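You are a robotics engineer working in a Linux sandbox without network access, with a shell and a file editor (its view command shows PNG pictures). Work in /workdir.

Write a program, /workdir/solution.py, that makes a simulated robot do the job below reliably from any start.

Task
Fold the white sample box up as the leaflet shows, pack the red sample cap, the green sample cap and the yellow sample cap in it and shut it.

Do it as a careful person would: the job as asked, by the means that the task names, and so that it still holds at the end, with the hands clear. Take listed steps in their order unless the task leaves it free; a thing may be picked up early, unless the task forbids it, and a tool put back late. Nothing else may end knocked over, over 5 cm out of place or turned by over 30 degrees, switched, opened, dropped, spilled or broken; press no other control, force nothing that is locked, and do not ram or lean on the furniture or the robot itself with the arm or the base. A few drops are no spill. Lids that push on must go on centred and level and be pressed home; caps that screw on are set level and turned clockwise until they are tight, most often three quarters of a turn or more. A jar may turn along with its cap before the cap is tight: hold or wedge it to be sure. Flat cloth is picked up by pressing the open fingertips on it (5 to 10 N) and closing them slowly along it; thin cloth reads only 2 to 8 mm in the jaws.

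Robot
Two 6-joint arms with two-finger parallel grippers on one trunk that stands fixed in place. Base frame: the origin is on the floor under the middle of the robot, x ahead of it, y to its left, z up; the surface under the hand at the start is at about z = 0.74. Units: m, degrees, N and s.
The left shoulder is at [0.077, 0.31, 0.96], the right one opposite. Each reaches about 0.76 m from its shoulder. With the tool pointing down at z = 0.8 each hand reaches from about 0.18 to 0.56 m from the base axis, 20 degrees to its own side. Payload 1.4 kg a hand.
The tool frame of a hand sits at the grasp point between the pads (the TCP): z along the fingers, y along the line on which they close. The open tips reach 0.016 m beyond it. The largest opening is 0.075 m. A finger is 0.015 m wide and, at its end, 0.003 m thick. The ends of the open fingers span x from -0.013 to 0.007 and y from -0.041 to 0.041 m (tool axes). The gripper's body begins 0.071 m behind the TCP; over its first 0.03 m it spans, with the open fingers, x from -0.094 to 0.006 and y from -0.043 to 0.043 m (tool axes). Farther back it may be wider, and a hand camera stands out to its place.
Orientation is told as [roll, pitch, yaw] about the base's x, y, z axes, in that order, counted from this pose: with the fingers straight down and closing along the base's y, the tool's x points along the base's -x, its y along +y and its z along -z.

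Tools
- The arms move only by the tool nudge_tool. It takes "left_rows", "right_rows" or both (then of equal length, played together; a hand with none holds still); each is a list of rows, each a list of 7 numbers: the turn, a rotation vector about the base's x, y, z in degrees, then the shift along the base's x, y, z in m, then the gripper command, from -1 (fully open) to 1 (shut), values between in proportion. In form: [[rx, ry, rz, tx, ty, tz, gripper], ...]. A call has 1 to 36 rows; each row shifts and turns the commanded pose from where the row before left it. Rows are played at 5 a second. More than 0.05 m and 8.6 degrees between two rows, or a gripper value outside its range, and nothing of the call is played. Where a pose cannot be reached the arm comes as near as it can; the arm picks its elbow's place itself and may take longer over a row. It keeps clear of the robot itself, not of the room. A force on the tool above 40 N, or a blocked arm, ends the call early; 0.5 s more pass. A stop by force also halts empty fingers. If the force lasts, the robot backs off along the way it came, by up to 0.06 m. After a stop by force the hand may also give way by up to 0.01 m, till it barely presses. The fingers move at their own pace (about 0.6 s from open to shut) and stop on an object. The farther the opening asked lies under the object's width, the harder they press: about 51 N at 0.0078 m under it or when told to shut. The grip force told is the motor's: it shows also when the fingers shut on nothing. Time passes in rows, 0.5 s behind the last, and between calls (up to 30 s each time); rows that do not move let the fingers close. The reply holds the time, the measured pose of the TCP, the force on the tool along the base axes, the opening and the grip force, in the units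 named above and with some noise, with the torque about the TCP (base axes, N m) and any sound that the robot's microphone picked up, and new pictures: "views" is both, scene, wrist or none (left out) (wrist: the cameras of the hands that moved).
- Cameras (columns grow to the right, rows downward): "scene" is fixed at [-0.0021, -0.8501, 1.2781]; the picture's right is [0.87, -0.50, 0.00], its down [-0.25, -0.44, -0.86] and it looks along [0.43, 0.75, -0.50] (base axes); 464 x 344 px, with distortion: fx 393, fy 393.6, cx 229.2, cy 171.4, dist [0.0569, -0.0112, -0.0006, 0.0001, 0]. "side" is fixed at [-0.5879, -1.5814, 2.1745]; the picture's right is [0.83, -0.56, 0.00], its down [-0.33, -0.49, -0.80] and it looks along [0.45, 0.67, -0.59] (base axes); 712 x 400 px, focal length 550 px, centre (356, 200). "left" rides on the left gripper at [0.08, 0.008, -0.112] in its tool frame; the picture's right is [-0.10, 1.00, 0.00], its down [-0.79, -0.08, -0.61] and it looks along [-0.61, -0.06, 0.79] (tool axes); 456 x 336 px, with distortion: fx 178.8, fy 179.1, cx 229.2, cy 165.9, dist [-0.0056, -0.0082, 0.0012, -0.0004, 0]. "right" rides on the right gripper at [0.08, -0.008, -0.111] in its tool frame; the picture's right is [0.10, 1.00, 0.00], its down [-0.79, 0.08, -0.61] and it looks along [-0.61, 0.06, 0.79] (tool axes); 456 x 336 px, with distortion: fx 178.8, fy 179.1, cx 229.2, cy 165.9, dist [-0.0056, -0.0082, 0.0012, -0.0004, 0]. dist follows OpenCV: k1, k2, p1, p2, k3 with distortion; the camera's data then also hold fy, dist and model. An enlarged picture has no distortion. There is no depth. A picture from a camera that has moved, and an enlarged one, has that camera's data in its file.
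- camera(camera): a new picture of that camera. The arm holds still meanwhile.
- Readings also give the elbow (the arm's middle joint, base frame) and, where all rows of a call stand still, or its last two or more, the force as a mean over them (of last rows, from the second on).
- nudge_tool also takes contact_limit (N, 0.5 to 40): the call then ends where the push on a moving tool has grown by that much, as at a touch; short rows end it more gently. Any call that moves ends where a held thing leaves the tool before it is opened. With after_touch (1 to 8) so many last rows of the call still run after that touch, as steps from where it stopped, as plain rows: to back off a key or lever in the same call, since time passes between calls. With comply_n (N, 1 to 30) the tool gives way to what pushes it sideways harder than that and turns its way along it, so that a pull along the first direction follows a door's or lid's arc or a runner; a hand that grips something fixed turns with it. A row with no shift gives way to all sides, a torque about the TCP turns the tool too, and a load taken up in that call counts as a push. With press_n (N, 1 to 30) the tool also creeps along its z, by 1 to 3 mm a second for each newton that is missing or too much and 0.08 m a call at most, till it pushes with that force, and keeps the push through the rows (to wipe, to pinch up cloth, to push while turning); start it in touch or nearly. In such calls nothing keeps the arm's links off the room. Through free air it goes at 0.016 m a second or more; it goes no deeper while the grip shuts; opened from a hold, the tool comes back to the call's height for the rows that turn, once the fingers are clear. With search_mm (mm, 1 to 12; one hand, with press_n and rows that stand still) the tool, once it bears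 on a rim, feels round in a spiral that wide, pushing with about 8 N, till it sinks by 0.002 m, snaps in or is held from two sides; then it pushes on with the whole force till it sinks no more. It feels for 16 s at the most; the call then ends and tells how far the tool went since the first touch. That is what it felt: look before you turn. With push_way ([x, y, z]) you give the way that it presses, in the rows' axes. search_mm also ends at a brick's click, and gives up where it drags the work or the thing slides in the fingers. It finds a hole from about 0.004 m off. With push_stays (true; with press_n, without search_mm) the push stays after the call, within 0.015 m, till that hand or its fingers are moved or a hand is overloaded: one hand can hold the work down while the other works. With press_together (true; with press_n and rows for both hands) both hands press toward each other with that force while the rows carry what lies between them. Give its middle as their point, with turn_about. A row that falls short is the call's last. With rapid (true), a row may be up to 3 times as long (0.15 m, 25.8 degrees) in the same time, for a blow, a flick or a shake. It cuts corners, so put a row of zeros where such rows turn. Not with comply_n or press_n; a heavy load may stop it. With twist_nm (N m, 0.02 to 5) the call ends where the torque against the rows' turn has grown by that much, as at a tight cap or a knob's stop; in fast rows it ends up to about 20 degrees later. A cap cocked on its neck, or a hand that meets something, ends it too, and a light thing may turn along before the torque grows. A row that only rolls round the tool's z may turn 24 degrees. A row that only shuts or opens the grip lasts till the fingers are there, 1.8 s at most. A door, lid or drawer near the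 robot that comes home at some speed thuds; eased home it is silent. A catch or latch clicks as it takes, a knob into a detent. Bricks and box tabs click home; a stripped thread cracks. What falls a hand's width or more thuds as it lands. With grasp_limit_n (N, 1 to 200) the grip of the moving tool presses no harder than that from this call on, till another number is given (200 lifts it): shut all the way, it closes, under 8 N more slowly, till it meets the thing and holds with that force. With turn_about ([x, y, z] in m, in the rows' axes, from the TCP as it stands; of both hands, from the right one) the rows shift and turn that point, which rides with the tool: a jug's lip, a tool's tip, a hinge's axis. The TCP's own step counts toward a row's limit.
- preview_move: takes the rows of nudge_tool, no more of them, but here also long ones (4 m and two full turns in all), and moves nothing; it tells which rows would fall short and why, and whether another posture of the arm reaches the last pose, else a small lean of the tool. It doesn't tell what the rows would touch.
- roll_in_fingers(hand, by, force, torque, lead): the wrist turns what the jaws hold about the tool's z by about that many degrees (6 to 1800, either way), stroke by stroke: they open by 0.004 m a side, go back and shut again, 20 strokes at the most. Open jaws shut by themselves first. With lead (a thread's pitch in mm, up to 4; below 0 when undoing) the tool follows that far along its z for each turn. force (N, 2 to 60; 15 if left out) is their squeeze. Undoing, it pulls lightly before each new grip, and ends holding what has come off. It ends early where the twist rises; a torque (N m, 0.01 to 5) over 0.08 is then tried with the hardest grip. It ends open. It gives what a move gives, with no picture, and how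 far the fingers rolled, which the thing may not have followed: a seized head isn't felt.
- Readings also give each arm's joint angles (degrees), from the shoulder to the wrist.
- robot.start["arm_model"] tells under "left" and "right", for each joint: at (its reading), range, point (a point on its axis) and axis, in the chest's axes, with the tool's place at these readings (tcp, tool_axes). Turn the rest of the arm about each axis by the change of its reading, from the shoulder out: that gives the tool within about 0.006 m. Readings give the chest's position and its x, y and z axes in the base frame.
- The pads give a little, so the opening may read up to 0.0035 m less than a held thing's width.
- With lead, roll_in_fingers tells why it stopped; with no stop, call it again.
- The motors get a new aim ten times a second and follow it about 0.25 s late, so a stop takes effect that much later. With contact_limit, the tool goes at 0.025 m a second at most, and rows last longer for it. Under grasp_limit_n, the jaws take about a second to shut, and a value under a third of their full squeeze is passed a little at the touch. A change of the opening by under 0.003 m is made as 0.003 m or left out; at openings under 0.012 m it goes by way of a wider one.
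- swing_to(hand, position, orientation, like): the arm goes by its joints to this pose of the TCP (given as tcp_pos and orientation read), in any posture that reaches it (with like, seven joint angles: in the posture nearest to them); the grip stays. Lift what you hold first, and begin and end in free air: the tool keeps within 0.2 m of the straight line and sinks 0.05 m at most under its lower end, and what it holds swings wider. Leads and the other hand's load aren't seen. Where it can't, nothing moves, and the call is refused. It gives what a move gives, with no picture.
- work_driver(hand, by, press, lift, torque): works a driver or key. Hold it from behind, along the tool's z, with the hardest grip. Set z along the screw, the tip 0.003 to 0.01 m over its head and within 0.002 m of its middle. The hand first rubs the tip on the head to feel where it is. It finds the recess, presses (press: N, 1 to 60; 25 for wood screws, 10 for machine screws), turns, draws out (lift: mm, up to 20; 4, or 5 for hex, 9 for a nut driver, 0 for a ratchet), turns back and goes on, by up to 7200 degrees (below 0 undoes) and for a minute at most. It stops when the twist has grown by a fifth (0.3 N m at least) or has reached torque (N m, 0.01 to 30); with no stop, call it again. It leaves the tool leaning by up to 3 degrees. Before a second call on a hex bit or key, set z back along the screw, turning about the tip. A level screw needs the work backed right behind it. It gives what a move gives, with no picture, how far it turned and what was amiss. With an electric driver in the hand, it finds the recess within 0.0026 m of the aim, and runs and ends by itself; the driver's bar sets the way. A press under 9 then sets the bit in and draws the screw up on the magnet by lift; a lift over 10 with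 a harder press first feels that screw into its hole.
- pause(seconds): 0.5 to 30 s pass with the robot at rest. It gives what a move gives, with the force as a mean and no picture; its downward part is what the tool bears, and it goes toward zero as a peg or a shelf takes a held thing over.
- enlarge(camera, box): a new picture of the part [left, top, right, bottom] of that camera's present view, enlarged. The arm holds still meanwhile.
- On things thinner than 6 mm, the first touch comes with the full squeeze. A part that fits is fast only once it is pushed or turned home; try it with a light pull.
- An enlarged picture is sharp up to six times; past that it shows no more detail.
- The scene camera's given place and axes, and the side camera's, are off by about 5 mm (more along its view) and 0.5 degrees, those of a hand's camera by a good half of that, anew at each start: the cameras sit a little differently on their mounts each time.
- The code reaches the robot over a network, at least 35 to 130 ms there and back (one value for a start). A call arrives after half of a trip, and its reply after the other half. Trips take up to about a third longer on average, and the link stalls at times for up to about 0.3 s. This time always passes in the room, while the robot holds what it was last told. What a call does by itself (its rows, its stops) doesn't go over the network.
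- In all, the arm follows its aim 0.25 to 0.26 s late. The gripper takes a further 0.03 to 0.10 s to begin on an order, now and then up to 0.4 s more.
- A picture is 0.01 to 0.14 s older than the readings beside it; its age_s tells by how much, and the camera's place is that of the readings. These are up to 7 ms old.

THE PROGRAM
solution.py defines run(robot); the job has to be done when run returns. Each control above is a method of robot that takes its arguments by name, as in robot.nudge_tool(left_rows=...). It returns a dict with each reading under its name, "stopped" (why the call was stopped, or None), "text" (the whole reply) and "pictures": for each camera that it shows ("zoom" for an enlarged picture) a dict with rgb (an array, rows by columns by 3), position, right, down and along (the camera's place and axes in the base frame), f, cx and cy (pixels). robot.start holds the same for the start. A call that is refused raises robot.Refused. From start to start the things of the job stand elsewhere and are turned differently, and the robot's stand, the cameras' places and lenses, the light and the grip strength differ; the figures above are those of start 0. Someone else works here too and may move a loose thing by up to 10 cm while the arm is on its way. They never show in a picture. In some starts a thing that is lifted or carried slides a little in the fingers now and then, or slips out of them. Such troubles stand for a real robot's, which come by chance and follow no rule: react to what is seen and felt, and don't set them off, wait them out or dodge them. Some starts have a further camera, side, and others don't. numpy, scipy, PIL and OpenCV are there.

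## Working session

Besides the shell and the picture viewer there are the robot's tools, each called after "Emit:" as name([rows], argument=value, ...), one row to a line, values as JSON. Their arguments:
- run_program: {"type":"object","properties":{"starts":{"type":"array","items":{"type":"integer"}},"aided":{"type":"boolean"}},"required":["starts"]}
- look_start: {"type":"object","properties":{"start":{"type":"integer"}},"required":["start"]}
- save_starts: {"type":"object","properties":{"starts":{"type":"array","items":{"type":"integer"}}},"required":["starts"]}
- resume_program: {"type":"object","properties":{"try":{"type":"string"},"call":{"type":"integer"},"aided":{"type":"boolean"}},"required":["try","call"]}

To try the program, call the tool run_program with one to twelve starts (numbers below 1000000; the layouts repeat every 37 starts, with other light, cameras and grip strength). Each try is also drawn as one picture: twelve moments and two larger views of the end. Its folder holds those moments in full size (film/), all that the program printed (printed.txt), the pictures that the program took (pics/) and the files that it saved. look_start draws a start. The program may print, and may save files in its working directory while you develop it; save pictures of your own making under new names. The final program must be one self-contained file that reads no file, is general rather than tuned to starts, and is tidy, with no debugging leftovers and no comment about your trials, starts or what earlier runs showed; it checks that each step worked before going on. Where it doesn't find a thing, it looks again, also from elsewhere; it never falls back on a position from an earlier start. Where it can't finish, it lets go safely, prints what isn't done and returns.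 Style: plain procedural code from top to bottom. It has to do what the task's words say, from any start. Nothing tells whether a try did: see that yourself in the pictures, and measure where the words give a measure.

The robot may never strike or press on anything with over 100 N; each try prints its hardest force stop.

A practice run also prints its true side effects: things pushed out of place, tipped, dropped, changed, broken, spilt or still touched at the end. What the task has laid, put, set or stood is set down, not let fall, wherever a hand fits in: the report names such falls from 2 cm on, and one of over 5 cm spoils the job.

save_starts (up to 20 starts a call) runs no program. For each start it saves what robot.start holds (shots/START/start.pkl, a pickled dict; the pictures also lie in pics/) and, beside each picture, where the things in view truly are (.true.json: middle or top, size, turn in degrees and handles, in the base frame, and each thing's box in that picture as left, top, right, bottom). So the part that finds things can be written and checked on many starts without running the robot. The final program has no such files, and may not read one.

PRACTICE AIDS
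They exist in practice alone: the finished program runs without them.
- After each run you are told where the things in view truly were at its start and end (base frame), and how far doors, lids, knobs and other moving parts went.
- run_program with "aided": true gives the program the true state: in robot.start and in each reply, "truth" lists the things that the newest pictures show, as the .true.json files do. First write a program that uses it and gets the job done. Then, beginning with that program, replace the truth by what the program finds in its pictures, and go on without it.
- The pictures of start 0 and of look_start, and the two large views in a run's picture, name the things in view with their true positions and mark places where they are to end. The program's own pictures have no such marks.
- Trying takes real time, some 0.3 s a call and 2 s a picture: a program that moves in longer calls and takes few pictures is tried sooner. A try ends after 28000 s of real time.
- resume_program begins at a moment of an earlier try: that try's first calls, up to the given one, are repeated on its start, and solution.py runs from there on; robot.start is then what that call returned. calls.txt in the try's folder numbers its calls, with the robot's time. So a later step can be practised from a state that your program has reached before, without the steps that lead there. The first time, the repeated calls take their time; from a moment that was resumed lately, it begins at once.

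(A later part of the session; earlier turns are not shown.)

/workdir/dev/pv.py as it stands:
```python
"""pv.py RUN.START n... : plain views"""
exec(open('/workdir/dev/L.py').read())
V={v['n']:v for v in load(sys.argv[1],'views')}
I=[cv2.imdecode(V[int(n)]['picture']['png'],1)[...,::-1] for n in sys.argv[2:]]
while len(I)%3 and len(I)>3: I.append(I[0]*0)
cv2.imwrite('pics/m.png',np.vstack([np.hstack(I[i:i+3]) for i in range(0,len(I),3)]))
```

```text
truly, parts that move: white sample box right front ear turns from 90 (shut) to 0 (open) degrees: -0 at the start, -78.8 to 172 on the way, 89.6 at the end; white sample box right side turns from 90 (shut) to 0 (open) degrees: 0 at the start, 0 to 161.1 on the way, 90.5 at the end; white sample box front wall turns from 90 (shut) to 0 (open) degrees: -0 at the start, -0.2 to 90.8 on the way, 89.6 at the end; white sample box wall top turns from 90 (shut) to 0 (open) degrees: -0 at the start, -0 to 92.1 on the way, 77.6 at the end; white sample box right back ear turns from 90 (shut) to 0 (open) degrees: 0 at the start, -78.7 to 172 on the way, 89.5 at the end; white sample box inner wall turns from 90 (shut) to 0 (open) degrees: 0 at the start, 0 to 115.1 on the way, 101.4 at the end; white sample box back wall turns from 90 (shut) to 0 (open) degrees: -0 at the start, -2.2 to 90.6 on the way, 88.3 at the end; white sample box left front ear turns from 90 (shut) to 0 (open) degrees: -0 at the start, -77.7 to 171.2 on the way, 89.6 at the end
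1@15 x3
17@480 x2
The box is folded, packed and shut.
calls 723 clock 1145.7

start 88: the program ran to its end; ended at 1235 s after 795 calls; force stops 0; side effects: none; picture: runs/138_start88/film.png
truly, at the start (base frame, m): white sample box middle [0.401, -0.303, 0.741], turned 148.0 degrees; red sample cap middle [0.294, 0.035, 0.753], turned 8.0 degrees; white sample box inside top [0.4, -0.304, 0.743], turned 148.0 degrees; green sample cap middle [0.428, 0.095, 0.753], turned -134.0 degrees; yellow sample cap middle [0.552, 0.027, 0.753], turned -62.0 degrees; white paste jar middle [0.285, 0.365, 0.759], turned -90.0 degrees; white sample box right side middle [0.305, -0.244, 0.741], turned to 0.0 degrees (shut 90.0, open 0.0); white sample box back wall middle [0.34, -0.402, 0.741], turned to -0.0 degrees (shut 90.0, open 0.0); white sample box front wall middle [0.462, -0.203, 0.741], turned to -0.0 degrees (shut 90.0, open 0.0); white sample box right back ear middle [0.244, -0.343, 0.741], turned to 0.0 degrees (shut 90.0, open 0.0); white sample box right front ear middle [0.367, -0.144, 0.741], turned to -0.0 degrees (shut 90.0, open 0.0); white sample box left side middle [0.497, -0.361, 0.741], turned to 0.0 degrees (shut 90.0, open 0.0); white sample box wall top middle [0.478, -0.178, 0.741], turned to -0.0 degrees (shut 90.0, open 0.0); purple paste jar middle [0.285, 0.195, 0.759], turned -90.0 degrees; white sample box inner wall middle [0.492, -0.154, 0.741], turned to -0.0 degrees (shut 90.0, open 0.0); white sample box left back ear middle [0.435, -0.461, 0.741], turned to 0.0 degrees (shut 90.0, open 0.0)
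truly, at the end (base frame, m): white sample box middle [0.415, -0.043, 0.741], turned 179.0 degrees; red sample cap middle [0.413, -0.086, 0.756], turned 103.0 degrees; yellow sample cap middle [0.38, -0.021, 0.756], turned -66.0 degrees; white sample box wall top middle [0.416, 0.045, 0.793], turned to 82.3 degrees (shut 90.0, open 0.0); white sample box right lid wing middle [0.335, -0.046, 0.77], turned to 94.1 degrees (shut 90.0, open 0.0); white sample box right side middle [0.329, -0.042, 0.767], turned to 90.4 degrees (shut 90.0, open 0.0); white sample box lid middle [0.415, -0.05, 0.79], turned to 93.9 degrees (shut 90.0, open 0.0); white sample box inner wall middle [0.416, 0.042, 0.768], turned to 96.8 degrees (shut 90.0, open 0.0); white sample box lid flap middle [0.416, 0.037, 0.767], turned to 85.8 degrees (shut 90.0, open 0.0); white sample box front wall middle [0.417, 0.049, 0.767], turned to 89.5 degrees (shut 90.0, open 0.0); white sample box left front ear middle [0.474, 0.044, 0.767], turned to 89.6 degrees (shut 90.0, open 0.0); white sample box right back ear middle [0.356, -0.131, 0.767], turned to 89.5 degrees (shut 90.0, open 0.0); white sample box left lid wing middle [0.496, -0.049, 0.77], turned to 92.7 degrees (shut 90.0, open 0.0); purple paste jar middle [0.285, 0.195, 0.759], turned -90.0 degrees; white sample box back wall middle [0.414, -0.136, 0.767], turned to 87.6 degrees (shut 90.0, open 0.0); white sample box left side middle [0.501, -0.044, 0.767], turned to 90.4 degrees (shut 90.0, open 0.0)
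truly, parts that move: white sample box right side turns from 90 (shut) to 0 (open) degrees: 0 at the start, -0.1 to 161.1 on the way, 90.4 at the end; white sample box back wall turns from 90 (shut) to 0 (open) degrees: -0 at the start, -2 to 90.5 on the way, 87.6 at the end; white sample box front wall turns from 90 (shut) to 0 (open) degrees: -0 at the start, -0.8 to 90.7 on the way, 89.5 at the end; white sample box right back ear turns from 90 (shut) to 0 (open) degrees: 0 at the start, -78.6 to 172 on the way, 89.5 at the end; white sample box right front ear turns from 90 (shut) to 0 (open) degrees: -0 at the start, -78.6 to 172 on the way, 89.6 at the end; white sample box left side turns from 90 (shut) to 0 (open) degrees: 0 at the start, 0 to 160.8 on the way, 90.4 at the end; white sample box wall top turns from 90 (shut) to 0 (open) degrees: -0 at the start, -0 to 97.8 on the way, 82.3 at the end; white sample box inner wall turns from 90 (shut) to 0 (open) degrees: -0 at the start, -0.2 to 110.6 on the way, 96.8 at the end
1@15 x3
10@345 x2
16@478 x2
19@583 x2
The box is folded, packed and shut.
calls 795 clock 1235.4

start 86: the program ran to its end; ended at 1137 s after 739 calls; force stops 0; side effects: none; picture: runs/138_start86/film.png
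truly, at the start (base frame, m): white sample box middle [0.426, -0.192, 0.741], turned -137.0 degrees; red sample cap middle [0.42, 0.098, 0.753], turned -10.0 degrees; white sample box inside top [0.427, -0.193, 0.743], turned -137.0 degrees; green sample cap middle [0.3, 0.155, 0.753], turned -72.0 degrees; yellow sample cap middle [0.579, 0.024, 0.753], turned -42.0 degrees; white sample box right side middle [0.344, -0.268, 0.741], turned to 0.0 degrees (shut 90.0, open 0.0); white sample box right front ear middle [0.264, -0.182, 0.741], turned to -0.0 degrees (shut 90.0, open 0.0); white sample box front wall middle [0.346, -0.106, 0.741], turned to -0.0 degrees (shut 90.0, open 0.0); white sample box wall top middle [0.327, -0.085, 0.741], turned to -0.0 degrees (shut 90.0, open 0.0); purple paste jar middle [0.285, 0.245, 0.759], turned -90.0 degrees; white sample box inner wall middle [0.307, -0.064, 0.741], turned to 0.0 degrees (shut 90.0, open 0.0); white sample box right back ear middle [0.424, -0.353, 0.741], turned to 0.0 degrees (shut 90.0, open 0.0); white sample box back wall middle [0.506, -0.278, 0.741], turned to -0.0 degrees (shut 90.0, open 0.0); white sample box left side middle [0.508, -0.115, 0.741], turned to 0.0 degrees (shut 90.0, open 0.0); white sample box left front ear middle [0.428, -0.029, 0.741], turned to -0.0 degrees (shut 90.0, open 0.0); white sample box left back ear middle [0.588, -0.201, 0.741], turned to 0.0 degrees (shut 90.0, open 0.0)
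truly, at the end (base frame, m): white sample box middle [0.413, 0.004, 0.741], turned 178.0 degrees; red sample cap middle [0.412, -0.038, 0.756], turned -58.0 degrees; white sample box inside top [0.413, 0.002, 0.743], turned 178.0 degrees; green sample cap middle [0.448, 0.024, 0.756], turned 12.0 degrees; yellow sample cap middle [0.379, 0.026, 0.756], turned 14.0 degrees; white sample box wall top middle [0.416, 0.093, 0.793], turned to 84.3 degrees (shut 90.0, open 0.0); white sample box right front ear middle [0.359, 0.094, 0.767], turned to 89.6 degrees (shut 90.0, open 0.0); white sample box right lid wing middle [0.333, 0.003, 0.772], turned to 95.0 degrees (shut 90.0, open 0.0); white sample box right side middle [0.327, 0.007, 0.767], turned to 90.5 degrees (shut 90.0, open 0.0); white sample box lid middle [0.413, -0.003, 0.792], turned to 92.9 degrees (shut 90.0, open 0.0); white sample box lid flap middle [0.416, 0.084, 0.77], turned to 86.9 degrees (shut 90.0, open 0.0); white sample box inner wall middle [0.416, 0.089, 0.768], turned to 94.9 degrees (shut 90.0, open 0.0); white sample box front wall middle [0.416, 0.096, 0.767], turned to 89.5 degrees (shut 90.0, open 0.0); white sample box left front ear middle [0.473, 0.091, 0.767], turned to 89.6 degrees (shut 90.0, open 0.0); white sample box right back ear middle [0.353, -0.082, 0.767], turned to 90.9 degrees (shut 90.0, open 0.0); white sample box left lid wing middle [0.494, -0.002, 0.772], turned to 93.8 degrees (shut 90.0, open 0.0)
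truly, parts that move: white sample box right side turns from 90 (shut) to 0 (open) degrees: 0 at the start, 0 to 161.2 on the way, 90.5 at the end; white sample box right front ear turns from 90 (shut) to 0 (open) degrees: -0 at the start, -78.9 to 172 on the way, 89.6 at the end; white sample box front wall turns from 90 (shut) to 0 (open) degrees: -0 at the start, -0.2 to 90.6 on the way, 89.5 at the end; white sample box wall top turns from 90 (shut) to 0 (open) degrees: -0 at the start, -0 to 98 on the way, 84.3 at the end; white sample box inner wall turns from 90 (shut) to 0 (open) degrees: 0 at the start, -0.1 to 106.6 on the way, 94.9 at the end; white sample box right back ear turns from 90 (shut) to 0 (open) degrees: 0 at the start, -78.9 to 172 on the way, 90.9 at the end; white sample box back wall turns from 90 (shut) to 0 (open) degrees: -0 at the start, -2 to 90.6 on the way, 87.7 at the end; white sample box left side turns from 90 (shut) to 0 (open) degrees: 0 at the start, 0 to 161.3 on the way, 90.3 at the end
1@15 x2
10@346 x2
The box is folded, packed and shut.
calls 739 clock 1136.7

start 91: the program ran to its end; ended at 1143 s after 723 calls; force stops 0; side effects: none; picture: runs/138_start91/film.png
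truly, at the start (base frame, m): white sample box middle [0.388, -0.146, 0.741], turned -140.0 degrees; red sample cap middle [0.334, 0.16, 0.753], turned 111.0 degrees; white sample box inside top [0.389, -0.147, 0.743], turned -140.0 degrees; green sample cap middle [0.474, 0.127, 0.753], turned -94.0 degrees; yellow sample cap middle [0.603, 0.252, 0.753], turned -105.0 degrees; white sample box front wall middle [0.313, -0.056, 0.741], turned to -0.0 degrees (shut 90.0, open 0.0); white sample box right front ear middle [0.227, -0.128, 0.741], turned to -0.0 degrees (shut 90.0, open 0.0); white sample box wall top middle [0.294, -0.034, 0.741], turned to -0.0 degrees (shut 90.0, open 0.0); white sample box right side middle [0.302, -0.218, 0.741], turned to 0.0 degrees (shut 90.0, open 0.0); white sample box inner wall middle [0.276, -0.012, 0.741], turned to 0.0 degrees (shut 90.0, open 0.0); purple paste jar middle [0.285, 0.345, 0.759], turned -90.0 degrees; white sample box left front ear middle [0.398, 0.016, 0.741], turned to -0.0 degrees (shut 90.0, open 0.0); white sample box left side middle [0.474, -0.074, 0.741], turned to 0.0 degrees (shut 90.0, open 0.0); white sample box back wall middle [0.463, -0.236, 0.741], turned to -0.0 degrees (shut 90.0, open 0.0); white sample box right back ear middle [0.377, -0.307, 0.741], turned to 0.0 degrees (shut 90.0, open 0.0); white sample box left back ear middle [0.549, -0.163, 0.741], turned to 0.0 degrees (shut 90.0, open 0.0)
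truly, at the end (base frame, m): white sample box middle [0.407, 0.048, 0.741], turned 179.0 degrees; red sample cap middle [0.406, 0.004, 0.756], turned 61.0 degrees; white sample box inside top [0.407, 0.046, 0.743], turned 179.0 degrees; green sample cap middle [0.443, 0.066, 0.756], turned -61.0 degrees; yellow sample cap middle [0.371, 0.07, 0.756], turned -104.0 degrees; white sample box wall top middle [0.408, 0.136, 0.793], turned to 82.9 degrees (shut 90.0, open 0.0); white sample box right front ear middle [0.351, 0.137, 0.767], turned to 89.6 degrees (shut 90.0, open 0.0); white sample box right lid wing middle [0.327, 0.045, 0.771], turned to 95.8 degrees (shut 90.0, open 0.0); white sample box right side middle [0.32, 0.049, 0.767], turned to 90.1 degrees (shut 90.0, open 0.0); white sample box lid flap middle [0.408, 0.128, 0.769], turned to 86.8 degrees (shut 90.0, open 0.0); white sample box lid middle [0.406, 0.041, 0.791], turned to 93.0 degrees (shut 90.0, open 0.0); white sample box inner wall middle [0.408, 0.133, 0.768], turned to 96.3 degrees (shut 90.0, open 0.0); white sample box front wall middle [0.408, 0.14, 0.767], turned to 89.5 degrees (shut 90.0, open 0.0); white sample box left front ear middle [0.465, 0.135, 0.767], turned to 89.6 degrees (shut 90.0, open 0.0); white sample box right back ear middle [0.347, -0.039, 0.767], turned to 91.2 degrees (shut 90.0, open 0.0); white sample box left lid wing middle [0.487, 0.043, 0.771], turned to 95.3 degrees (shut 90.0, open 0.0)
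truly, parts that move: white sample box front wall turns from 90 (shut) to 0 (open) degrees: -0 at the start, -0.7 to 90.7 on the way, 89.5 at the end; white sample box right front ear turns from 90 (shut) to 0 (open) degrees: -0 at the start, -78.9 to 172 on the way, 89.6 at the end; white sample box wall top turns from 90 (shut) to 0 (open) degrees: -0 at the start, -0.1 to 96.7 on the way, 82.9 at the end; white sample box right side turns from 90 (shut) to 0 (open) degrees: 0 at the start, 0 to 161.4 on the way, 90.1 at the end; white sample box inner wall turns from 90 (shut) to 0 (open) degrees: 0 at the start, 0 to 107.5 on the way, 96.3 at the end; white sample box left front ear turns from 90 (shut) to 0 (open) degrees: -0 at the start, -78.9 to 171.2 on the way, 89.6 at the end; white sample box left side turns from 90 (shut) to 0 (open) degrees: 0 at the start, 0 to 161.2 on the way, 90.1 at the end; white sample box back wall turns from 90 (shut) to 0 (open) degrees: -0 at the start, -2 to 90.6 on the way, 87.7 at the end
The box is folded, packed and shut.
calls 723 clock 1143.1

start 96: the program ran to its end; ended at 1094 s after 706 calls; force stops 0; side effects: none; picture: runs/138_start96/film.png
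truly, at the start (base frame, m): white sample box middle [0.482, -0.058, 0.741], turned 166.0 degrees; red sample cap middle [0.333, 0.226, 0.753], turned 101.0 degrees; white sample box inside top [0.481, -0.06, 0.743], turned 166.0 degrees; green sample cap middle [0.448, 0.228, 0.753], turned -60.0 degrees; yellow sample cap middle [0.553, 0.286, 0.753], turned 124.0 degrees; white sample box right side middle [0.373, -0.03, 0.741], turned to 0.0 degrees (shut 90.0, open 0.0); white sample box right back ear middle [0.345, -0.144, 0.741], turned to 0.0 degrees (shut 90.0, open 0.0); purple paste jar middle [0.285, 0.395, 0.759], turned -90.0 degrees; white sample box right front ear middle [0.402, 0.084, 0.741], turned to -0.0 degrees (shut 90.0, open 0.0); white sample box right lid wing middle [0.326, -0.258, 0.741], turned to 0.0 degrees (shut 90.0, open 0.0); white sample box back wall middle [0.453, -0.172, 0.741], turned to -0.0 degrees (shut 90.0, open 0.0); white sample box front wall middle [0.511, 0.056, 0.741], turned to -0.0 degrees (shut 90.0, open 0.0); teal box middle [0.47, 0.48, 0.767], turned -90.0 degrees; white sample box wall top middle [0.518, 0.084, 0.741], turned to -0.0 degrees (shut 90.0, open 0.0); white paste jar middle [0.285, 0.565, 0.759], turned -90.0 degrees; white sample box lid middle [0.426, -0.28, 0.741], turned to 0.0 degrees (shut 90.0, open 0.0)
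truly, at the end (base frame, m): white sample box middle [0.409, 0.026, 0.741], turned 176.0 degrees; red sample cap middle [0.408, -0.017, 0.756], turned 135.0 degrees; white sample box inside top [0.409, 0.024, 0.743], turned 176.0 degrees; green sample cap middle [0.446, 0.044, 0.756], turned -33.0 degrees; yellow sample cap middle [0.372, 0.05, 0.756], turned 27.0 degrees; white sample box wall top middle [0.416, 0.114, 0.793], turned to 84.2 degrees (shut 90.0, open 0.0); white sample box right front ear middle [0.359, 0.118, 0.767], turned to 89.6 degrees (shut 90.0, open 0.0); white sample box right lid wing middle [0.329, 0.028, 0.77], turned to 95.6 degrees (shut 90.0, open 0.0); white sample box right side middle [0.323, 0.032, 0.767], turned to 90.2 degrees (shut 90.0, open 0.0); white sample box lid middle [0.409, 0.019, 0.79], turned to 93.7 degrees (shut 90.0, open 0.0); white sample box inner wall middle [0.416, 0.11, 0.768], turned to 95.0 degrees (shut 90.0, open 0.0); white sample box lid flap middle [0.415, 0.106, 0.767], turned to 86.1 degrees (shut 90.0, open 0.0); white sample box front wall middle [0.416, 0.117, 0.767], turned to 89.5 degrees (shut 90.0, open 0.0); white sample box left front ear middle [0.473, 0.11, 0.767], turned to 89.6 degrees (shut 90.0, open 0.0); white sample box right back ear middle [0.345, -0.057, 0.767], turned to 91.1 degrees (shut 90.0, open 0.0); white sample box left lid wing middle [0.489, 0.016, 0.77], turned to 94.4 degrees (shut 90.0, open 0.0)
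truly, parts that move: white sample box right side turns from 90 (shut) to 0 (open) degrees: 0 at the start, 0 to 161.3 on the way, 90.2 at the end; white sample box right back ear turns from 90 (shut) to 0 (open) degrees: 0 at the start, -78.9 to 172 on the way, 91.1 at the end; white sample box right front ear turns from 90 (shut) to 0 (open) degrees: -0 at the start, -78.9 to 172 on the way, 89.6 at the end; white sample box right lid wing turns from 90 (shut) to 0 (open) degrees: 0 at the start, 0 to 172 on the way, 95.6 at the end; white sample box back wall turns from 90 (shut) to 0 (open) degrees: -0 at the start, -2.2 to 90.6 on the way, 87.7 at the end; white sample box front wall turns from 90 (shut) to 0 (open) degrees: -0 at the start, -0.4 to 90.8 on the way, 89.5 at the end; white sample box wall top turns from 90 (shut) to 0 (open) degrees: -0 at the start, -0.1 to 97.2 on the way, 84.2 at the end; white sample box lid turns from 90 (shut) to 0 (open) degrees: 0 at the start, -1.1 to 93.7 on the way, 93.7 at the end
#462 Trouble before the yellow cap is packed: stopped in row 10 (left hand): the held thing left the tool; the commanded pose is now th
17@451 x2
The box is folded, packed and shut.
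calls 706 clock 1093.5

start 77: the program ran to its end; ended at 1336 s after 862 calls; force stops 0; side effects: none; picture: runs/138_start77/film.png
truly, at the start (base frame, m): white sample box middle [0.489, -0.146, 0.741], turned 171.0 degrees; red sample cap middle [0.236, 0.162, 0.753], turned 30.0 degrees; white sample box inside top [0.489, -0.148, 0.743], turned 171.0 degrees; green sample cap middle [0.401, 0.129, 0.753], turned 166.0 degrees; yellow sample cap middle [0.273, -0.037, 0.753], turned -35.0 degrees; white sample box right side middle [0.378, -0.129, 0.741], turned to 0.0 degrees (shut 90.0, open 0.0); white sample box right back ear middle [0.36, -0.244, 0.741], turned to 0.0 degrees (shut 90.0, open 0.0); white sample box right front ear middle [0.396, -0.013, 0.741], turned to -0.0 degrees (shut 90.0, open 0.0); purple paste jar middle [0.235, 0.245, 0.759], turned -90.0 degrees; white sample box back wall middle [0.471, -0.262, 0.741], turned to -0.0 degrees (shut 90.0, open 0.0); white sample box front wall middle [0.507, -0.03, 0.741], turned to -0.0 degrees (shut 90.0, open 0.0); white sample box wall top middle [0.511, -0.002, 0.741], turned to -0.0 degrees (shut 90.0, open 0.0); white sample box right lid wing middle [0.352, -0.36, 0.741], turned to 0.0 degrees (shut 90.0, open 0.0); white sample box inner wall middle [0.516, 0.026, 0.741], turned to 0.0 degrees (shut 90.0, open 0.0); teal box middle [0.42, 0.33, 0.767], turned -90.0 degrees; white sample box lid middle [0.454, -0.373, 0.741], turned to 0.0 degrees (shut 90.0, open 0.0)
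truly, at the end (base frame, m): white sample box middle [0.394, -0.003, 0.741], turned -180.0 degrees; green sample cap middle [0.425, 0.017, 0.756], turned 135.0 degrees; yellow sample cap middle [0.358, 0.017, 0.756], turned 48.0 degrees; white sample box wall top middle [0.393, 0.086, 0.793], turned to 82.6 degrees (shut 90.0, open 0.0); white sample box right front ear middle [0.337, 0.086, 0.766], turned to 89.6 degrees (shut 90.0, open 0.0); white sample box right side middle [0.308, -0.003, 0.767], turned to 91.4 degrees (shut 90.0, open 0.0); white sample box right lid wing middle [0.313, -0.007, 0.769], turned to 94.4 degrees (shut 90.0, open 0.0); white sample box inner wall middle [0.393, 0.082, 0.768], turned to 96.5 degrees (shut 90.0, open 0.0); white sample box front wall middle [0.393, 0.089, 0.767], turned to 89.5 degrees (shut 90.0, open 0.0); white sample box lid middle [0.394, -0.01, 0.789], turned to 94.4 degrees (shut 90.0, open 0.0); white sample box lid flap middle [0.393, 0.077, 0.765], turned to 85.4 degrees (shut 90.0, open 0.0); white sample box left front ear middle [0.45, 0.086, 0.767], turned to 89.6 degrees (shut 90.0, open 0.0); white sample box right back ear middle [0.337, -0.09, 0.766], turned to 91.3 degrees (shut 90.0, open 0.0); white sample box left lid wing middle [0.474, -0.007, 0.769], turned to 95.0 degrees (shut 90.0, open 0.0); white sample box left side middle [0.48, -0.002, 0.767], turned to 90.4 degrees (shut 90.0, open 0.0); white sample box back wall middle [0.394, -0.095, 0.767], turned to 87.8 degrees (shut 90.0, open 0.0)
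truly, parts that move: white sample box right side turns from 90 (shut) to 0 (open) degrees: 0 at the start, 0 to 160.5 on the way, 91.4 at the end; white sample box right back ear turns from 90 (shut) to 0 (open) degrees: 0 at the start, -76.5 to 172 on the way, 91.3 at the end; white sample box right front ear turns from 90 (shut) to 0 (open) degrees: -0 at the start, -76.5 to 172 on the way, 89.6 at the end; white sample box back wall turns from 90 (shut) to 0 (open) degrees: -0 at the start, -9 to 90.7 on the way, 87.8 at the end; white sample box front wall turns from 90 (shut) to 0 (open) degrees: -0 at the start, -0.1 to 90.7 on the way, 89.5 at the end; white sample box wall top turns from 90 (shut) to 0 (open) degrees: -0 at the start, -0.1 to 97.6 on the way, 82.6 at the end; white sample box right lid wing turns from 90 (shut) to 0 (open) degrees: 0 at the start, 0 to 170.9 on the way, 94.4 at the end; white sample box inner wall turns from 90 (shut) to 0 (open) degrees: 0 at the start, -0.4 to 110 on the way, 96.5 at the end
1@15 x2
4@147 x2
#241 Trouble before a back ear is in: the right hand is held up
5@223 x2
The box is folded, packed and shut.
calls 862 clock 1335.8

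start 84: the program ran to its end; ended at 1134 s after 712 calls; force stops 0; side effects: none; picture: runs/138_start84/film.png
truly, at the start (base frame, m): white sample box middle [0.423, -0.248, 0.741], turned 152.0 degrees; red sample cap middle [0.329, 0.058, 0.753], turned 109.0 degrees; white sample box inside top [0.422, -0.249, 0.743], turned 152.0 degrees; green sample cap middle [0.379, 0.154, 0.753], turned 171.0 degrees; yellow sample cap middle [0.273, 0.165, 0.753], turned -21.0 degrees; white sample box right side middle [0.324, -0.195, 0.741], turned to 0.0 degrees (shut 90.0, open 0.0); white sample box right front ear middle [0.38, -0.091, 0.741], turned to -0.0 degrees (shut 90.0, open 0.0); white sample box right back ear middle [0.269, -0.298, 0.741], turned to 0.0 degrees (shut 90.0, open 0.0); white sample box front wall middle [0.479, -0.144, 0.741], turned to -0.0 degrees (shut 90.0, open 0.0); white sample box back wall middle [0.368, -0.351, 0.741], turned to -0.0 degrees (shut 90.0, open 0.0); white sample box wall top middle [0.492, -0.119, 0.741], turned to -0.0 degrees (shut 90.0, open 0.0); purple paste jar middle [0.285, 0.245, 0.759], turned -90.0 degrees; white sample box inner wall middle [0.506, -0.094, 0.741], turned to 0.0 degrees (shut 90.0, open 0.0); white sample box left side middle [0.522, -0.301, 0.741], turned to 0.0 degrees (shut 90.0, open 0.0); white sample box left front ear middle [0.577, -0.197, 0.741], turned to -0.0 degrees (shut 90.0, open 0.0); white sample box right lid wing middle [0.223, -0.405, 0.741], turned to 0.0 degrees (shut 90.0, open 0.0)
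truly, at the end (base frame, m): white sample box middle [0.407, 0.001, 0.741], turned 180.0 degrees; red sample cap middle [0.408, -0.041, 0.756], turned -14.0 degrees; white sample box inside top [0.407, -0.001, 0.743], turned 180.0 degrees; green sample cap middle [0.444, 0.022, 0.756], turned -113.0 degrees; yellow sample cap middle [0.372, 0.02, 0.756], turned 8.0 degrees; white sample box wall top middle [0.408, 0.09, 0.793], turned to 81.5 degrees (shut 90.0, open 0.0); white sample box right front ear middle [0.351, 0.09, 0.767], turned to 89.6 degrees (shut 90.0, open 0.0); white sample box right side middle [0.321, 0.002, 0.767], turned to 90.4 degrees (shut 90.0, open 0.0); white sample box right lid wing middle [0.327, -0.003, 0.769], turned to 94.9 degrees (shut 90.0, open 0.0); white sample box inner wall middle [0.408, 0.086, 0.768], turned to 97.6 degrees (shut 90.0, open 0.0); white sample box front wall middle [0.408, 0.093, 0.767], turned to 89.5 degrees (shut 90.0, open 0.0); white sample box lid flap middle [0.408, 0.081, 0.765], turned to 85.3 degrees (shut 90.0, open 0.0); white sample box lid middle [0.407, -0.006, 0.789], turned to 94.5 degrees (shut 90.0, open 0.0); white sample box left front ear middle [0.465, 0.089, 0.767], turned to 89.6 degrees (shut 90.0, open 0.0); white sample box right back ear middle [0.349, -0.087, 0.767], turned to 89.5 degrees (shut 90.0, open 0.0); purple paste jar middle [0.285, 0.245, 0.759], turned -90.0 degrees
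truly, parts that move: white sample box right side turns from 90 (shut) to 0 (open) degrees: 0 at the start, 0 to 160.9 on the way, 90.4 at the end; white sample box right front ear turns from 90 (shut) to 0 (open) degrees: -0 at the start, -78 to 172 on the way, 89.6 at the end; white sample box right back ear turns from 90 (shut) to 0 (open) degrees: 0 at the start, -77.9 to 172 on the way, 89.5 at the end; white sample box front wall turns from 90 (shut) to 0 (open) degrees: -0 at the start, -1.4 to 90.7 on the way, 89.5 at the end; white sample box back wall turns from 90 (shut) to 0 (open) degrees: -0 at the start, -2.1 to 90.6 on the way, 87.7 at the end; white sample box wall top turns from 90 (shut) to 0 (open) degrees: -0 at the start, -0 to 98 on the way, 81.5 at the end; white sample box inner wall turns from 90 (shut) to 0 (open) degrees: 0 at the start, -0.1 to 109.5 on the way, 97.6 at the end; white sample box left side turns from 90 (shut) to 0 (open) degrees: 0 at the start, 0 to 160.5 on the way, 90.4 at the end
11@313 x2
12@346 x2
The box is folded, packed and shut.
calls 712 clock 1133.8

start 101: the program ran to its end; ended at 1182 s after 765 calls; force stops 0; side effects: none; picture: runs/138_start101/film.png
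truly, at the start (base frame, m): white sample box middle [0.545, -0.194, 0.741], turned 133.0 degrees; red sample cap middle [0.453, 0.035, 0.753], turned 128.0 degrees; white sample box inside top [0.544, -0.195, 0.743], turned 133.0 degrees; green sample cap middle [0.491, 0.138, 0.753], turned 61.0 degrees; yellow sample cap middle [0.618, 0.061, 0.753], turned -100.0 degrees; white sample box right back ear middle [0.383, -0.193, 0.741], turned to 0.0 degrees (shut 90.0, open 0.0); purple paste jar middle [0.385, 0.245, 0.759], turned -90.0 degrees; white sample box right lid wing middle [0.306, -0.279, 0.741], turned to 0.0 degrees (shut 90.0, open 0.0); white sample box right side middle [0.468, -0.113, 0.741], turned to 0.0 degrees (shut 90.0, open 0.0); white sample box back wall middle [0.459, -0.275, 0.741], turned to -0.0 degrees (shut 90.0, open 0.0); white sample box lid middle [0.378, -0.351, 0.741], turned to -0.0 degrees (shut 90.0, open 0.0); white sample box right front ear middle [0.554, -0.032, 0.741], turned to -0.0 degrees (shut 90.0, open 0.0); white paste jar middle [0.385, 0.415, 0.759], turned -90.0 degrees; white sample box lid flap middle [0.3, -0.425, 0.741], turned to 0.0 degrees (shut 90.0, open 0.0); white sample box left back ear middle [0.537, -0.356, 0.741], turned to 0.0 degrees (shut 90.0, open 0.0); white sample box front wall middle [0.63, -0.114, 0.741], turned to -0.0 degrees (shut 90.0, open 0.0)
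truly, at the end (base frame, m): white sample box middle [0.416, -0.01, 0.741], turned 180.0 degrees; red sample cap middle [0.414, -0.05, 0.756], turned 25.0 degrees; white sample box inside top [0.416, -0.012, 0.743], turned 180.0 degrees; green sample cap middle [0.451, 0.011, 0.756], turned 103.0 degrees; yellow sample cap middle [0.378, 0.012, 0.756], turned -91.0 degrees; white sample box wall top middle [0.416, 0.078, 0.793], turned to 83.7 degrees (shut 90.0, open 0.0); white sample box right front ear middle [0.359, 0.079, 0.767], turned to 89.6 degrees (shut 90.0, open 0.0); white sample box right lid wing middle [0.336, -0.014, 0.77], turned to 95.8 degrees (shut 90.0, open 0.0); white sample box right side middle [0.329, -0.01, 0.767], turned to 90.3 degrees (shut 90.0, open 0.0); white sample box inner wall middle [0.416, 0.075, 0.768], turned to 95.5 degrees (shut 90.0, open 0.0); white sample box front wall middle [0.416, 0.082, 0.767], turned to 89.5 degrees (shut 90.0, open 0.0); white sample box lid flap middle [0.416, 0.07, 0.765], turned to 85.5 degrees (shut 90.0, open 0.0); white sample box lid middle [0.416, -0.017, 0.789], turned to 94.3 degrees (shut 90.0, open 0.0); white sample box left front ear middle [0.473, 0.078, 0.767], turned to 89.6 degrees (shut 90.0, open 0.0); white sample box right back ear middle [0.358, -0.098, 0.767], turned to 90.0 degrees (shut 90.0, open 0.0); white sample box left lid wing middle [0.494, -0.015, 0.77], turned to 101.3 degrees (shut 90.0, open 0.0)
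truly, parts that move: white sample box right back ear turns from 90 (shut) to 0 (open) degrees: 0 at the start, -78.6 to 172 on the way, 90 at the end; white sample box right lid wing turns from 90 (shut) to 0 (open) degrees: 0 at the start, -0.1 to 172 on the way, 95.8 at the end; white sample box right side turns from 90 (shut) to 0 (open) degrees: 0 at the start, -0.1 to 161.1 on the way, 90.3 at the end; white sample box back wall turns from 90 (shut) to 0 (open) degrees: -0 at the start, -2.1 to 90.6 on the way, 87.7 at the end; white sample box lid turns from 90 (shut) to 0 (open) degrees: -0 at the start, -1.1 to 94.3 on the way, 94.3 at the end; white sample box right front ear turns from 90 (shut) to 0 (open) degrees: -0 at the start, -78.6 to 172 on the way, 89.6 at the end; white sample box lid flap turns from 90 (shut) to 0 (open) degrees: 0 at the start, 0 to 116.6 on the way, 85.5 at the end; white sample box left back ear turns from 90 (shut) to 0 (open) degrees: 0 at the start, -77.1 to 159.6 on the way, 89.5 at the end
1@15 x3
19@555 x3
The box is folded, packed and shut.
calls 765 clock 1182.3

start 107: the program ran to its end; ended at 1097 s after 723 calls; force stops 1, the hardest at 40 N; side effects: none; picture: runs/138_start107/film.png
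truly, at the start (base frame, m): white sample box middle [0.501, -0.213, 0.741], turned 156.0 degrees; red sample cap middle [0.474, 0.054, 0.753], turned 105.0 degrees; white sample box inside top [0.5, -0.215, 0.743], turned 156.0 degrees; green sample cap middle [0.395, 0.148, 0.753], turned 138.0 degrees; yellow sample cap middle [0.655, 0.039, 0.753], turned -31.0 degrees; white sample box right side middle [0.399, -0.167, 0.741], turned to 0.0 degrees (shut 90.0, open 0.0); white sample box right back ear middle [0.351, -0.273, 0.741], turned to 0.0 degrees (shut 90.0, open 0.0); purple paste jar middle [0.335, 0.245, 0.759], turned -90.0 degrees; white sample box right front ear middle [0.447, -0.06, 0.741], turned to -0.0 degrees (shut 90.0, open 0.0); white sample box back wall middle [0.453, -0.32, 0.741], turned to -0.0 degrees (shut 90.0, open 0.0); white sample box right lid wing middle [0.312, -0.383, 0.741], turned to 0.0 degrees (shut 90.0, open 0.0); white sample box front wall middle [0.549, -0.106, 0.741], turned to -0.0 degrees (shut 90.0, open 0.0); white sample box lid middle [0.406, -0.422, 0.741], turned to 0.0 degrees (shut 90.0, open 0.0); white sample box wall top middle [0.561, -0.08, 0.741], turned to -0.0 degrees (shut 90.0, open 0.0); white sample box inner wall middle [0.573, -0.054, 0.741], turned to 0.0 degrees (shut 90.0, open 0.0); white sample box left side middle [0.603, -0.259, 0.741], turned to 0.0 degrees (shut 90.0, open 0.0)
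truly, at the end (base frame, m): white sample box middle [0.372, 0.005, 0.741], turned -180.0 degrees; red sample cap middle [0.372, -0.041, 0.756], turned 68.0 degrees; white sample box inside top [0.372, 0.004, 0.743], turned -180.0 degrees; green sample cap middle [0.408, 0.023, 0.756], turned 162.0 degrees; yellow sample cap middle [0.336, 0.023, 0.756], turned 37.0 degrees; white sample box wall top middle [0.372, 0.094, 0.793], turned to 83.9 degrees (shut 90.0, open 0.0); white sample box right front ear middle [0.315, 0.094, 0.767], turned to 89.6 degrees (shut 90.0, open 0.0); white sample box right lid wing middle [0.292, 0.001, 0.77], turned to 96.2 degrees (shut 90.0, open 0.0); white sample box right side middle [0.286, 0.005, 0.767], turned to 90.2 degrees (shut 90.0, open 0.0); white sample box lid middle [0.372, -0.002, 0.79], turned to 93.7 degrees (shut 90.0, open 0.0); white sample box inner wall middle [0.372, 0.09, 0.768], turned to 95.2 degrees (shut 90.0, open 0.0); white sample box lid flap middle [0.372, 0.086, 0.767], turned to 86.1 degrees (shut 90.0, open 0.0); white sample box front wall middle [0.372, 0.097, 0.767], turned to 89.5 degrees (shut 90.0, open 0.0); white sample box left front ear middle [0.429, 0.094, 0.767], turned to 89.6 degrees (shut 90.0, open 0.0); white sample box right back ear middle [0.314, -0.082, 0.767], turned to 91.1 degrees (shut 90.0, open 0.0); white sample box left lid wing middle [0.452, 0.001, 0.77], turned to 95.3 degrees (shut 90.0, open 0.0)
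truly, parts that move: white sample box right side turns from 90 (shut) to 0 (open) degrees: 0 at the start, 0 to 161.1 on the way, 90.2 at the end; white sample box right back ear turns from 90 (shut) to 0 (open) degrees: 0 at the start, -78.8 to 172 on the way, 91.1 at the end; white sample box right front ear turns from 90 (shut) to 0 (open) degrees: -0 at the start, -78.9 to 172 on the way, 89.6 at the end; white sample box back wall turns from 90 (shut) to 0 (open) degrees: -0 at the start, -2.1 to 90.5 on the way, 87.7 at the end; white sample box right lid wing turns from 90 (shut) to 0 (open) degrees: 0 at the start, 0 to 172 on the way, 96.2 at the end; white sample box front wall turns from 90 (shut) to 0 (open) degrees: -0 at the start, -0.1 to 90.7 on the way, 89.5 at the end; white sample box lid turns from 90 (shut) to 0 (open) degrees: 0 at the start, -1 to 93.7 on the way, 93.7 at the end; white sample box wall top turns from 90 (shut) to 0 (open) degrees: -0 at the start, -0 to 98 on the way, 83.9 at the end
1@15 x2
#251 Trouble before the inner wall is off the table: stopped in row 7 (right hand): the force on the tool passed its limit at 40 N (the
7@225 x2
17@481 x2
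The box is folded, packed and shut.
calls 723 clock 1097.2

start 110: the program ran to its end; ended at 1423 s after 883 calls; force stops 0; side effects: none; picture: runs/138_start110/film.png
truly, at the start (base frame, m): white sample box middle [0.478, -0.236, 0.741], turned -2.0 degrees; red sample cap middle [0.297, 0.085, 0.753], turned -50.0 degrees; white sample box inside top [0.478, -0.235, 0.743], turned -2.0 degrees; green sample cap middle [0.612, 0.143, 0.753], turned -150.0 degrees; yellow sample cap middle [0.439, 0.152, 0.753], turned -110.0 degrees; white paste jar middle [0.285, 0.415, 0.759], turned -90.0 degrees; white sample box left side middle [0.366, -0.233, 0.741], turned to 0.0 degrees (shut 90.0, open 0.0); white sample box left back ear middle [0.369, -0.116, 0.741], turned to 0.0 degrees (shut 90.0, open 0.0); purple paste jar middle [0.285, 0.245, 0.759], turned -90.0 degrees; white sample box left front ear middle [0.362, -0.351, 0.741], turned to -0.0 degrees (shut 90.0, open 0.0); teal box middle [0.47, 0.33, 0.767], turned -90.0 degrees; white sample box back wall middle [0.481, -0.119, 0.741], turned to -0.0 degrees (shut 90.0, open 0.0); white sample box left lid wing middle [0.382, -0.001, 0.741], turned to 0.0 degrees (shut 90.0, open 0.0); white sample box front wall middle [0.474, -0.354, 0.741], turned to -0.0 degrees (shut 90.0, open 0.0); white sample box lid middle [0.484, -0.007, 0.741], turned to 0.0 degrees (shut 90.0, open 0.0); white sample box wall top middle [0.474, -0.382, 0.741], turned to -0.0 degrees (shut 90.0, open 0.0)
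truly, at the end (base frame, m): white sample box middle [0.41, 0.005, 0.741], turned 180.0 degrees; red sample cap middle [0.41, -0.04, 0.756], turned -74.0 degrees; white sample box inside top [0.41, 0.003, 0.743], turned 180.0 degrees; green sample cap middle [0.442, 0.025, 0.756], turned -113.0 degrees; yellow sample cap middle [0.375, 0.023, 0.756], turned -103.0 degrees; white sample box wall top middle [0.41, 0.093, 0.793], turned to 83.0 degrees (shut 90.0, open 0.0); white sample box right front ear middle [0.353, 0.093, 0.767], turned to 89.6 degrees (shut 90.0, open 0.0); white sample box inner wall middle [0.41, 0.089, 0.768], turned to 96.1 degrees (shut 90.0, open 0.0); white sample box front wall middle [0.41, 0.096, 0.767], turned to 89.5 degrees (shut 90.0, open 0.0); white sample box lid flap middle [0.41, 0.085, 0.766], turned to 85.7 degrees (shut 90.0, open 0.0); white sample box right lid wing middle [0.329, 0.001, 0.77], turned to 94.5 degrees (shut 90.0, open 0.0); white sample box right side middle [0.323, 0.005, 0.767], turned to 90.4 degrees (shut 90.0, open 0.0); white sample box lid middle [0.41, -0.002, 0.79], turned to 94.1 degrees (shut 90.0, open 0.0); white sample box left front ear middle [0.467, 0.093, 0.767], turned to 89.6 degrees (shut 90.0, open 0.0); white sample box right back ear middle [0.352, -0.084, 0.767], turned to 89.5 degrees (shut 90.0, open 0.0); white sample box left lid wing middle [0.49, 0.0, 0.77], turned to 95.1 degrees (shut 90.0, open 0.0)
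truly, parts that move: white sample box left side turns from 90 (shut) to 0 (open) degrees: 0 at the start, -0.1 to 161 on the way, 90.4 at the end; white sample box left back ear turns from 90 (shut) to 0 (open) degrees: 0 at the start, -78.8 to 159 on the way, 89.5 at the end; white sample box left front ear turns from 90 (shut) to 0 (open) degrees: -0 at the start, -78.8 to 171.7 on the way, 89.6 at the end; white sample box back wall turns from 90 (shut) to 0 (open) degrees: -0 at the start, -2.2 to 90.6 on the way, 87.7 at the end; white sample box left lid wing turns from 90 (shut) to 0 (open) degrees: 0 at the start, 0 to 172 on the way, 95.1 at the end; white sample box front wall turns from 90 (shut) to 0 (open) degrees: -0 at the start, -1.1 to 90.8 on the way, 89.5 at the end; white sample box lid turns from 90 (shut) to 0 (open) degrees: 0 at the start, -1.1 to 94.1 on the way, 94.1 at the end; white sample box wall top turns from 90 (shut) to 0 (open) degrees: -0 at the start, -0 to 98 on the way, 83 at the end
1@15 x2
#101 Trouble before the card lies where it is folded: the right camera does not see the box and its folds
2@54 x2
#327 Trouble before a side is up: stopped in row 7 (right hand): the arm was blocked (hand on something outside); the commanded pose is
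4@315 x2
The box is folded, packed and shut.
calls 883 clock 1422.5
```

```bash
cd /workdir; grep -H "SEE l.*see_lid" runs/138*/log.txt | sed 's/runs.//; s/.log.txt//' | awk '{printf "%s %s %s ", $1,$5,$6; for(i=7;i<=NF;i++) if($i ~ /^(bw|l)=/) printf "%s ", $i; print ""}'; cat dev/lg.sh; echo; W=170 dev/lg.sh 138.108 54 150 'SEE|STOP|Trouble|REACH'; grep -h "STOP" runs/138*/log.txt | cut -c1-140
```

```text
138_start101:#761 ok 328/0.93 bw=88 l=94 
138_start102:#719 ok 332/0.96 bw=88 l=94 
138_start107:#719 ok 356/0.98 bw=87 l=93 
138_start108:#794 ok 360/0.98 bw=87 l=92 
138_start110:#879 ok 350/0.97 bw=87 l=93 
138_start77:#858 ok 315/0.92 bw=88 l=94 
138_start84:#708 ok 325/0.94 bw=87 l=94 
138_start86:#735 ok 346/0.97 bw=87 l=92 
138_start88:#791 ok 355/0.97 bw=87 l=93 
138_start91:#719 ok 350/0.98 bw=87 l=92 
138_start95:#678 ok 349/0.97 bw=87 l=92 
138_start96:#702 ok 358/0.97 bw=87 l=93 
#!/bin/bash
# lg.sh RUN[.START] from to [grep]: log lines between two call numbers
r=${1/./_start}; [[ $1 == *.* ]] || r="$r*"
awk -v a=$2 -v b=$3 '{ if (match($0,/#[0-9]+/)) n=substr($0,RSTART+1,RLENGTH-1)+0; if (n>=a && n<=b) print }' /workdir/runs/$r/log.txt | grep -E "${4:-.}" | sed -E 's/  */ /g; s/\. / /g; s/\.\]/]/g; s/\[ /[/g; s/-0([] ])/0\1/g; s/[a-z_]+\/([a-z_]+\/[a-z_]+\/[a-z_]+)/\1/; s/hand out of reach, approached as far as the a?//' | cut -c1-${W:-150}

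#54 SEE l put_aside/move_cap/set_down/glance ok 129/0.96 box 337,-141,148 (333,-141,148)
#57 SEE r drag/hold/look/glance ok 141/1.00 box 336,-141,149 (333,-141,148)
#63 SEE l drag/hold/look/glance ok 188/0.97 box 337,-142,148 (333,-141,148)
#73 SEE r drag/look/glance ok 55/1.00 box 337,-196,155 (329,-159,155)
#76 SEE r drag/hold/look/glance ok 128/1.00 box 332,-160,155 (329,-159,155)
#82 SEE l drag/hold/look/glance ok 190/0.96 box 332,-159,155 (329,-159,155)
#92 SEE r drag/look/glance ok 60/0.98 box 350,-184,161 (342,-166,161)
#95 SEE r drag/hold/look/glance ok 111/1.00 box 348,-167,161 (342,-166,161)
#101 SEE l drag/hold/look/glance ok 185/0.96 box 347,-165,161 (342,-166,161)
#111 SEE r drag/look/glance ok 86/0.99 box 355,-183,164 (349,-168,164)
#114 SEE r drag/hold/look/glance ok 121/1.00 box 354,-166,164 (349,-168,164)
#120 SEE l drag/hold/look/glance ok 182/0.96 box 353,-166,164 (349,-168,164)
#130 SEE r drag/look/glance ok 92/0.94 box 365,-180,167 (358,-171,167)
#130 Trouble before the card lies where it is folded: the box did not get to its place
#137 SEE l recover/find_box ok 146/0.97 box 357,-170,167 (358,-171,167)
#140 SEE r recover/find_box ok 263/0.99 box 358,-169,167 (358,-171,167)
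#143 SEE r recover/find_box ok 282/1.00 box 360,-170,167 (358,-171,167)
#146 SEE l recover/find_box ok 257/0.99 box 359,-170,167 (358,-171,167)
#149 SEE r drag/hold/look/glance ok 127/1.00 box 361,-169,167 (358,-171,167)
#251 STOP crease_inner/crease/pinch stopped in row 7 (right hand): the force on the tool passed its limit at 40 N (the reading
#327 STOP fold_side/crease/pinch stopped in row 7 (right hand): the arm was blocked (hand on something outside); the comman
#462 STOP pack/move_cap/bring_cap/travel stopped in row 10 (left hand): the held thing left the tool; the commanded pose is now the
```

```bash
cd /workdir; W=190 dev/lg.sh 138.108 57 200 'drag [lr]|lag|SEE r drag/look|step' | head -70; python3 dev/pv.py 138.108 73 76 82 92
```

```text
 #67 go_to/drag l [20 -182 3] w0 F[-3 0 6] r [-84 124 -1] w0 F[6 0 8]
 lag l [-0.1 2.1 0.3] aim [20 -180 3]
 lag r [-36.2 -4.1 3.9] aim [-120 120 3]
 #68 go_to/drag l [21 -181 3] w0 F[-2 -2 6] r [-113 121 -1] w0 F[6 1 8]
 #69 go_to/drag l [20 -182 3] w0 F[0 -1 6] r [-112 122 -1] w0 F[-1 0 6]
 #70 go_to/drag l [20 -182 4] w0 F[1 0 0] r [-116 121 1] w0 F[0 0 -1]
 #71 go_to/drag l [20 -182 91] w0 F[1 1 0] r [-121 121 89] w0 F[2 0 0]
 #86 go_to/drag l [21 -181 2] w0 F[-3 -2 9] r [-71 131 2] w0 F[7 2 10]
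 lag l [-1.3 1.4 0.5] aim [20 -180 3]
 lag r [-49.3 -10.9 0.8] aim [-120 120 3]
 #87 go_to/drag l [21 -181 2] w0 F[-3 -3 10] r [-92 125 2] w0 F[7 3 13]
 #88 go_to/drag l [20 -182 2] w0 F[0 -1 10] r [-92 126 2] w0 F[4 0 9]
 #89 go_to/drag l [19 -180 4] w0 F[-3 1 0] r [-94 125 4] w0 F[2 1 3]
 #90 go_to/drag l [21 -181 89] w0 F[2 -2 0] r [-121 123 89] w0 F[-2 0 -1]
 #105 go_to/drag l [4 -180 2] w0 F[-3 1 12] r [-37 187 4] w0 F[9 2 12]
 lag l [-3.7 -0.4 0.9] aim [0 -180 3]
 lag r [-62.8 -7 -1.3] aim [-100 180 3]
 #106 go_to/drag l [3 -180 2] w0 F[-4 1 12] r [-56 183 3] w0 F[14 2 18]
 #107 go_to/drag l [0 -180 2] w0 F[0 -1 13] r [-53 184 4] w0 F[4 0 13]
 #108 go_to/drag l [-1 -180 4] w0 F[-2 0 0] r [-78 182 6] w0 F[2 0 1]
 #109 go_to/drag l [0 -179 89] w0 F[-2 1 0] r [-100 183 91] w0 F[-1 1 0]
 #124 go_to/drag l [4 -178 1] w0 F[-3 -4 15] r [-47 187 3] w0 F[12 1 14]
 lag l [-3.8 -1.8 1.6] aim [0 -180 3]
 lag r [-52.7 -7.4 0.4] aim [-100 180 3]
 #125 go_to/drag l [3 -178 1] w0 F[-4 -3 13] r [-51 187 2] w0 F[13 2 18]
 #126 go_to/drag l [2 -180 1] w0 F[-1 1 14] r [-48 188 3] w0 F[2 2 14]
 #127 go_to/drag l [1 -180 3] w0 F[1 -1 1] r [-77 183 5] w0 F[2 0 2]
 #128 go_to/drag l [1 -180 90] w0 F[-2 2 0] r [-99 182 88] w0 F[0 0 0]
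 #159 go_to/drag l [-21 -182 3] w0 F[0 2 7] r [-78 182 2] w0 F[6 1 6]
 lag l [1.2 2.4 0.3] aim [-20 -180 3]
 lag r [-22.4 -2.3 1 ] aim [-100 180 3]
 #160 go_to/drag l [-21 -182 3] w0 F[1 1 7] r [-79 182 2] w0 F[5 2 9]
 #161 go_to/drag l [-20 -181 3] w0 F[-1 0 6] r [-78 183 2] w0 F[2 0 9]
 #162 go_to/drag l [-21 -181 4] w0 F[-2 2 1] r [-89 182 3] w0 F[2 -1 2]
 #163 go_to/drag l [-20 -180 89] w0 F[-1 2 -1] r [-96 183 89] w0 F[2 0 0]
 #178 go_to/drag l [2 -178 2] w0 F[-1 -1 8] r [-82 184 4] w0 F[5 0 9]
 lag l [-1.6 -2.3 0.9] aim [0 -180 3]
 lag r [-18.1 -4.5 -0.8] aim [-100 180 3]
 #179 go_to/drag l [2 -177 2] w0 F[-2 -1 9] r [-89 183 4] w0 F[5 3 11]
 #180 go_to/drag l [0 -179 2] w0 F[-2 1 9] r [-88 183 4] w0 F[0 1 10]
 #181 go_to/drag l [-1 -181 3] w0 F[2 -1 0] r [-88 183 5] w0 F[2 1 2]
 #182 go_to/drag l [2 -181 87] w0 F[0 -1 -1] r [-98 183 90] w0 F[0 0 1]
==== step 3 call 184 a side is up
 #197 fold_side/go_to/drag l [-18 -183 3] w0 F[-1 2 5] r [-86 182 3] w0 F[6 0 8]
 lag l [-2.1 2.6 0.2] aim [-20 -180 3]
 lag r [-13.5 -2 -0.3] aim [-100 180 3]
 #198 fold_side/go_to/drag l [-18 -183 3] w0 F[0 2 7] r [-95 180 3] w0 F[4 1 8]
 #199 fold_side/go_to/drag l [-18 -181 3] w0 F[0 0 7] r [-94 181 3] w0 F[-1 0 9]
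 #200 fold_side/go_to/drag l [-18 -180 4] w0 F[-1 1 0] r [-98 181 5] w0 F[0 0 0]
```

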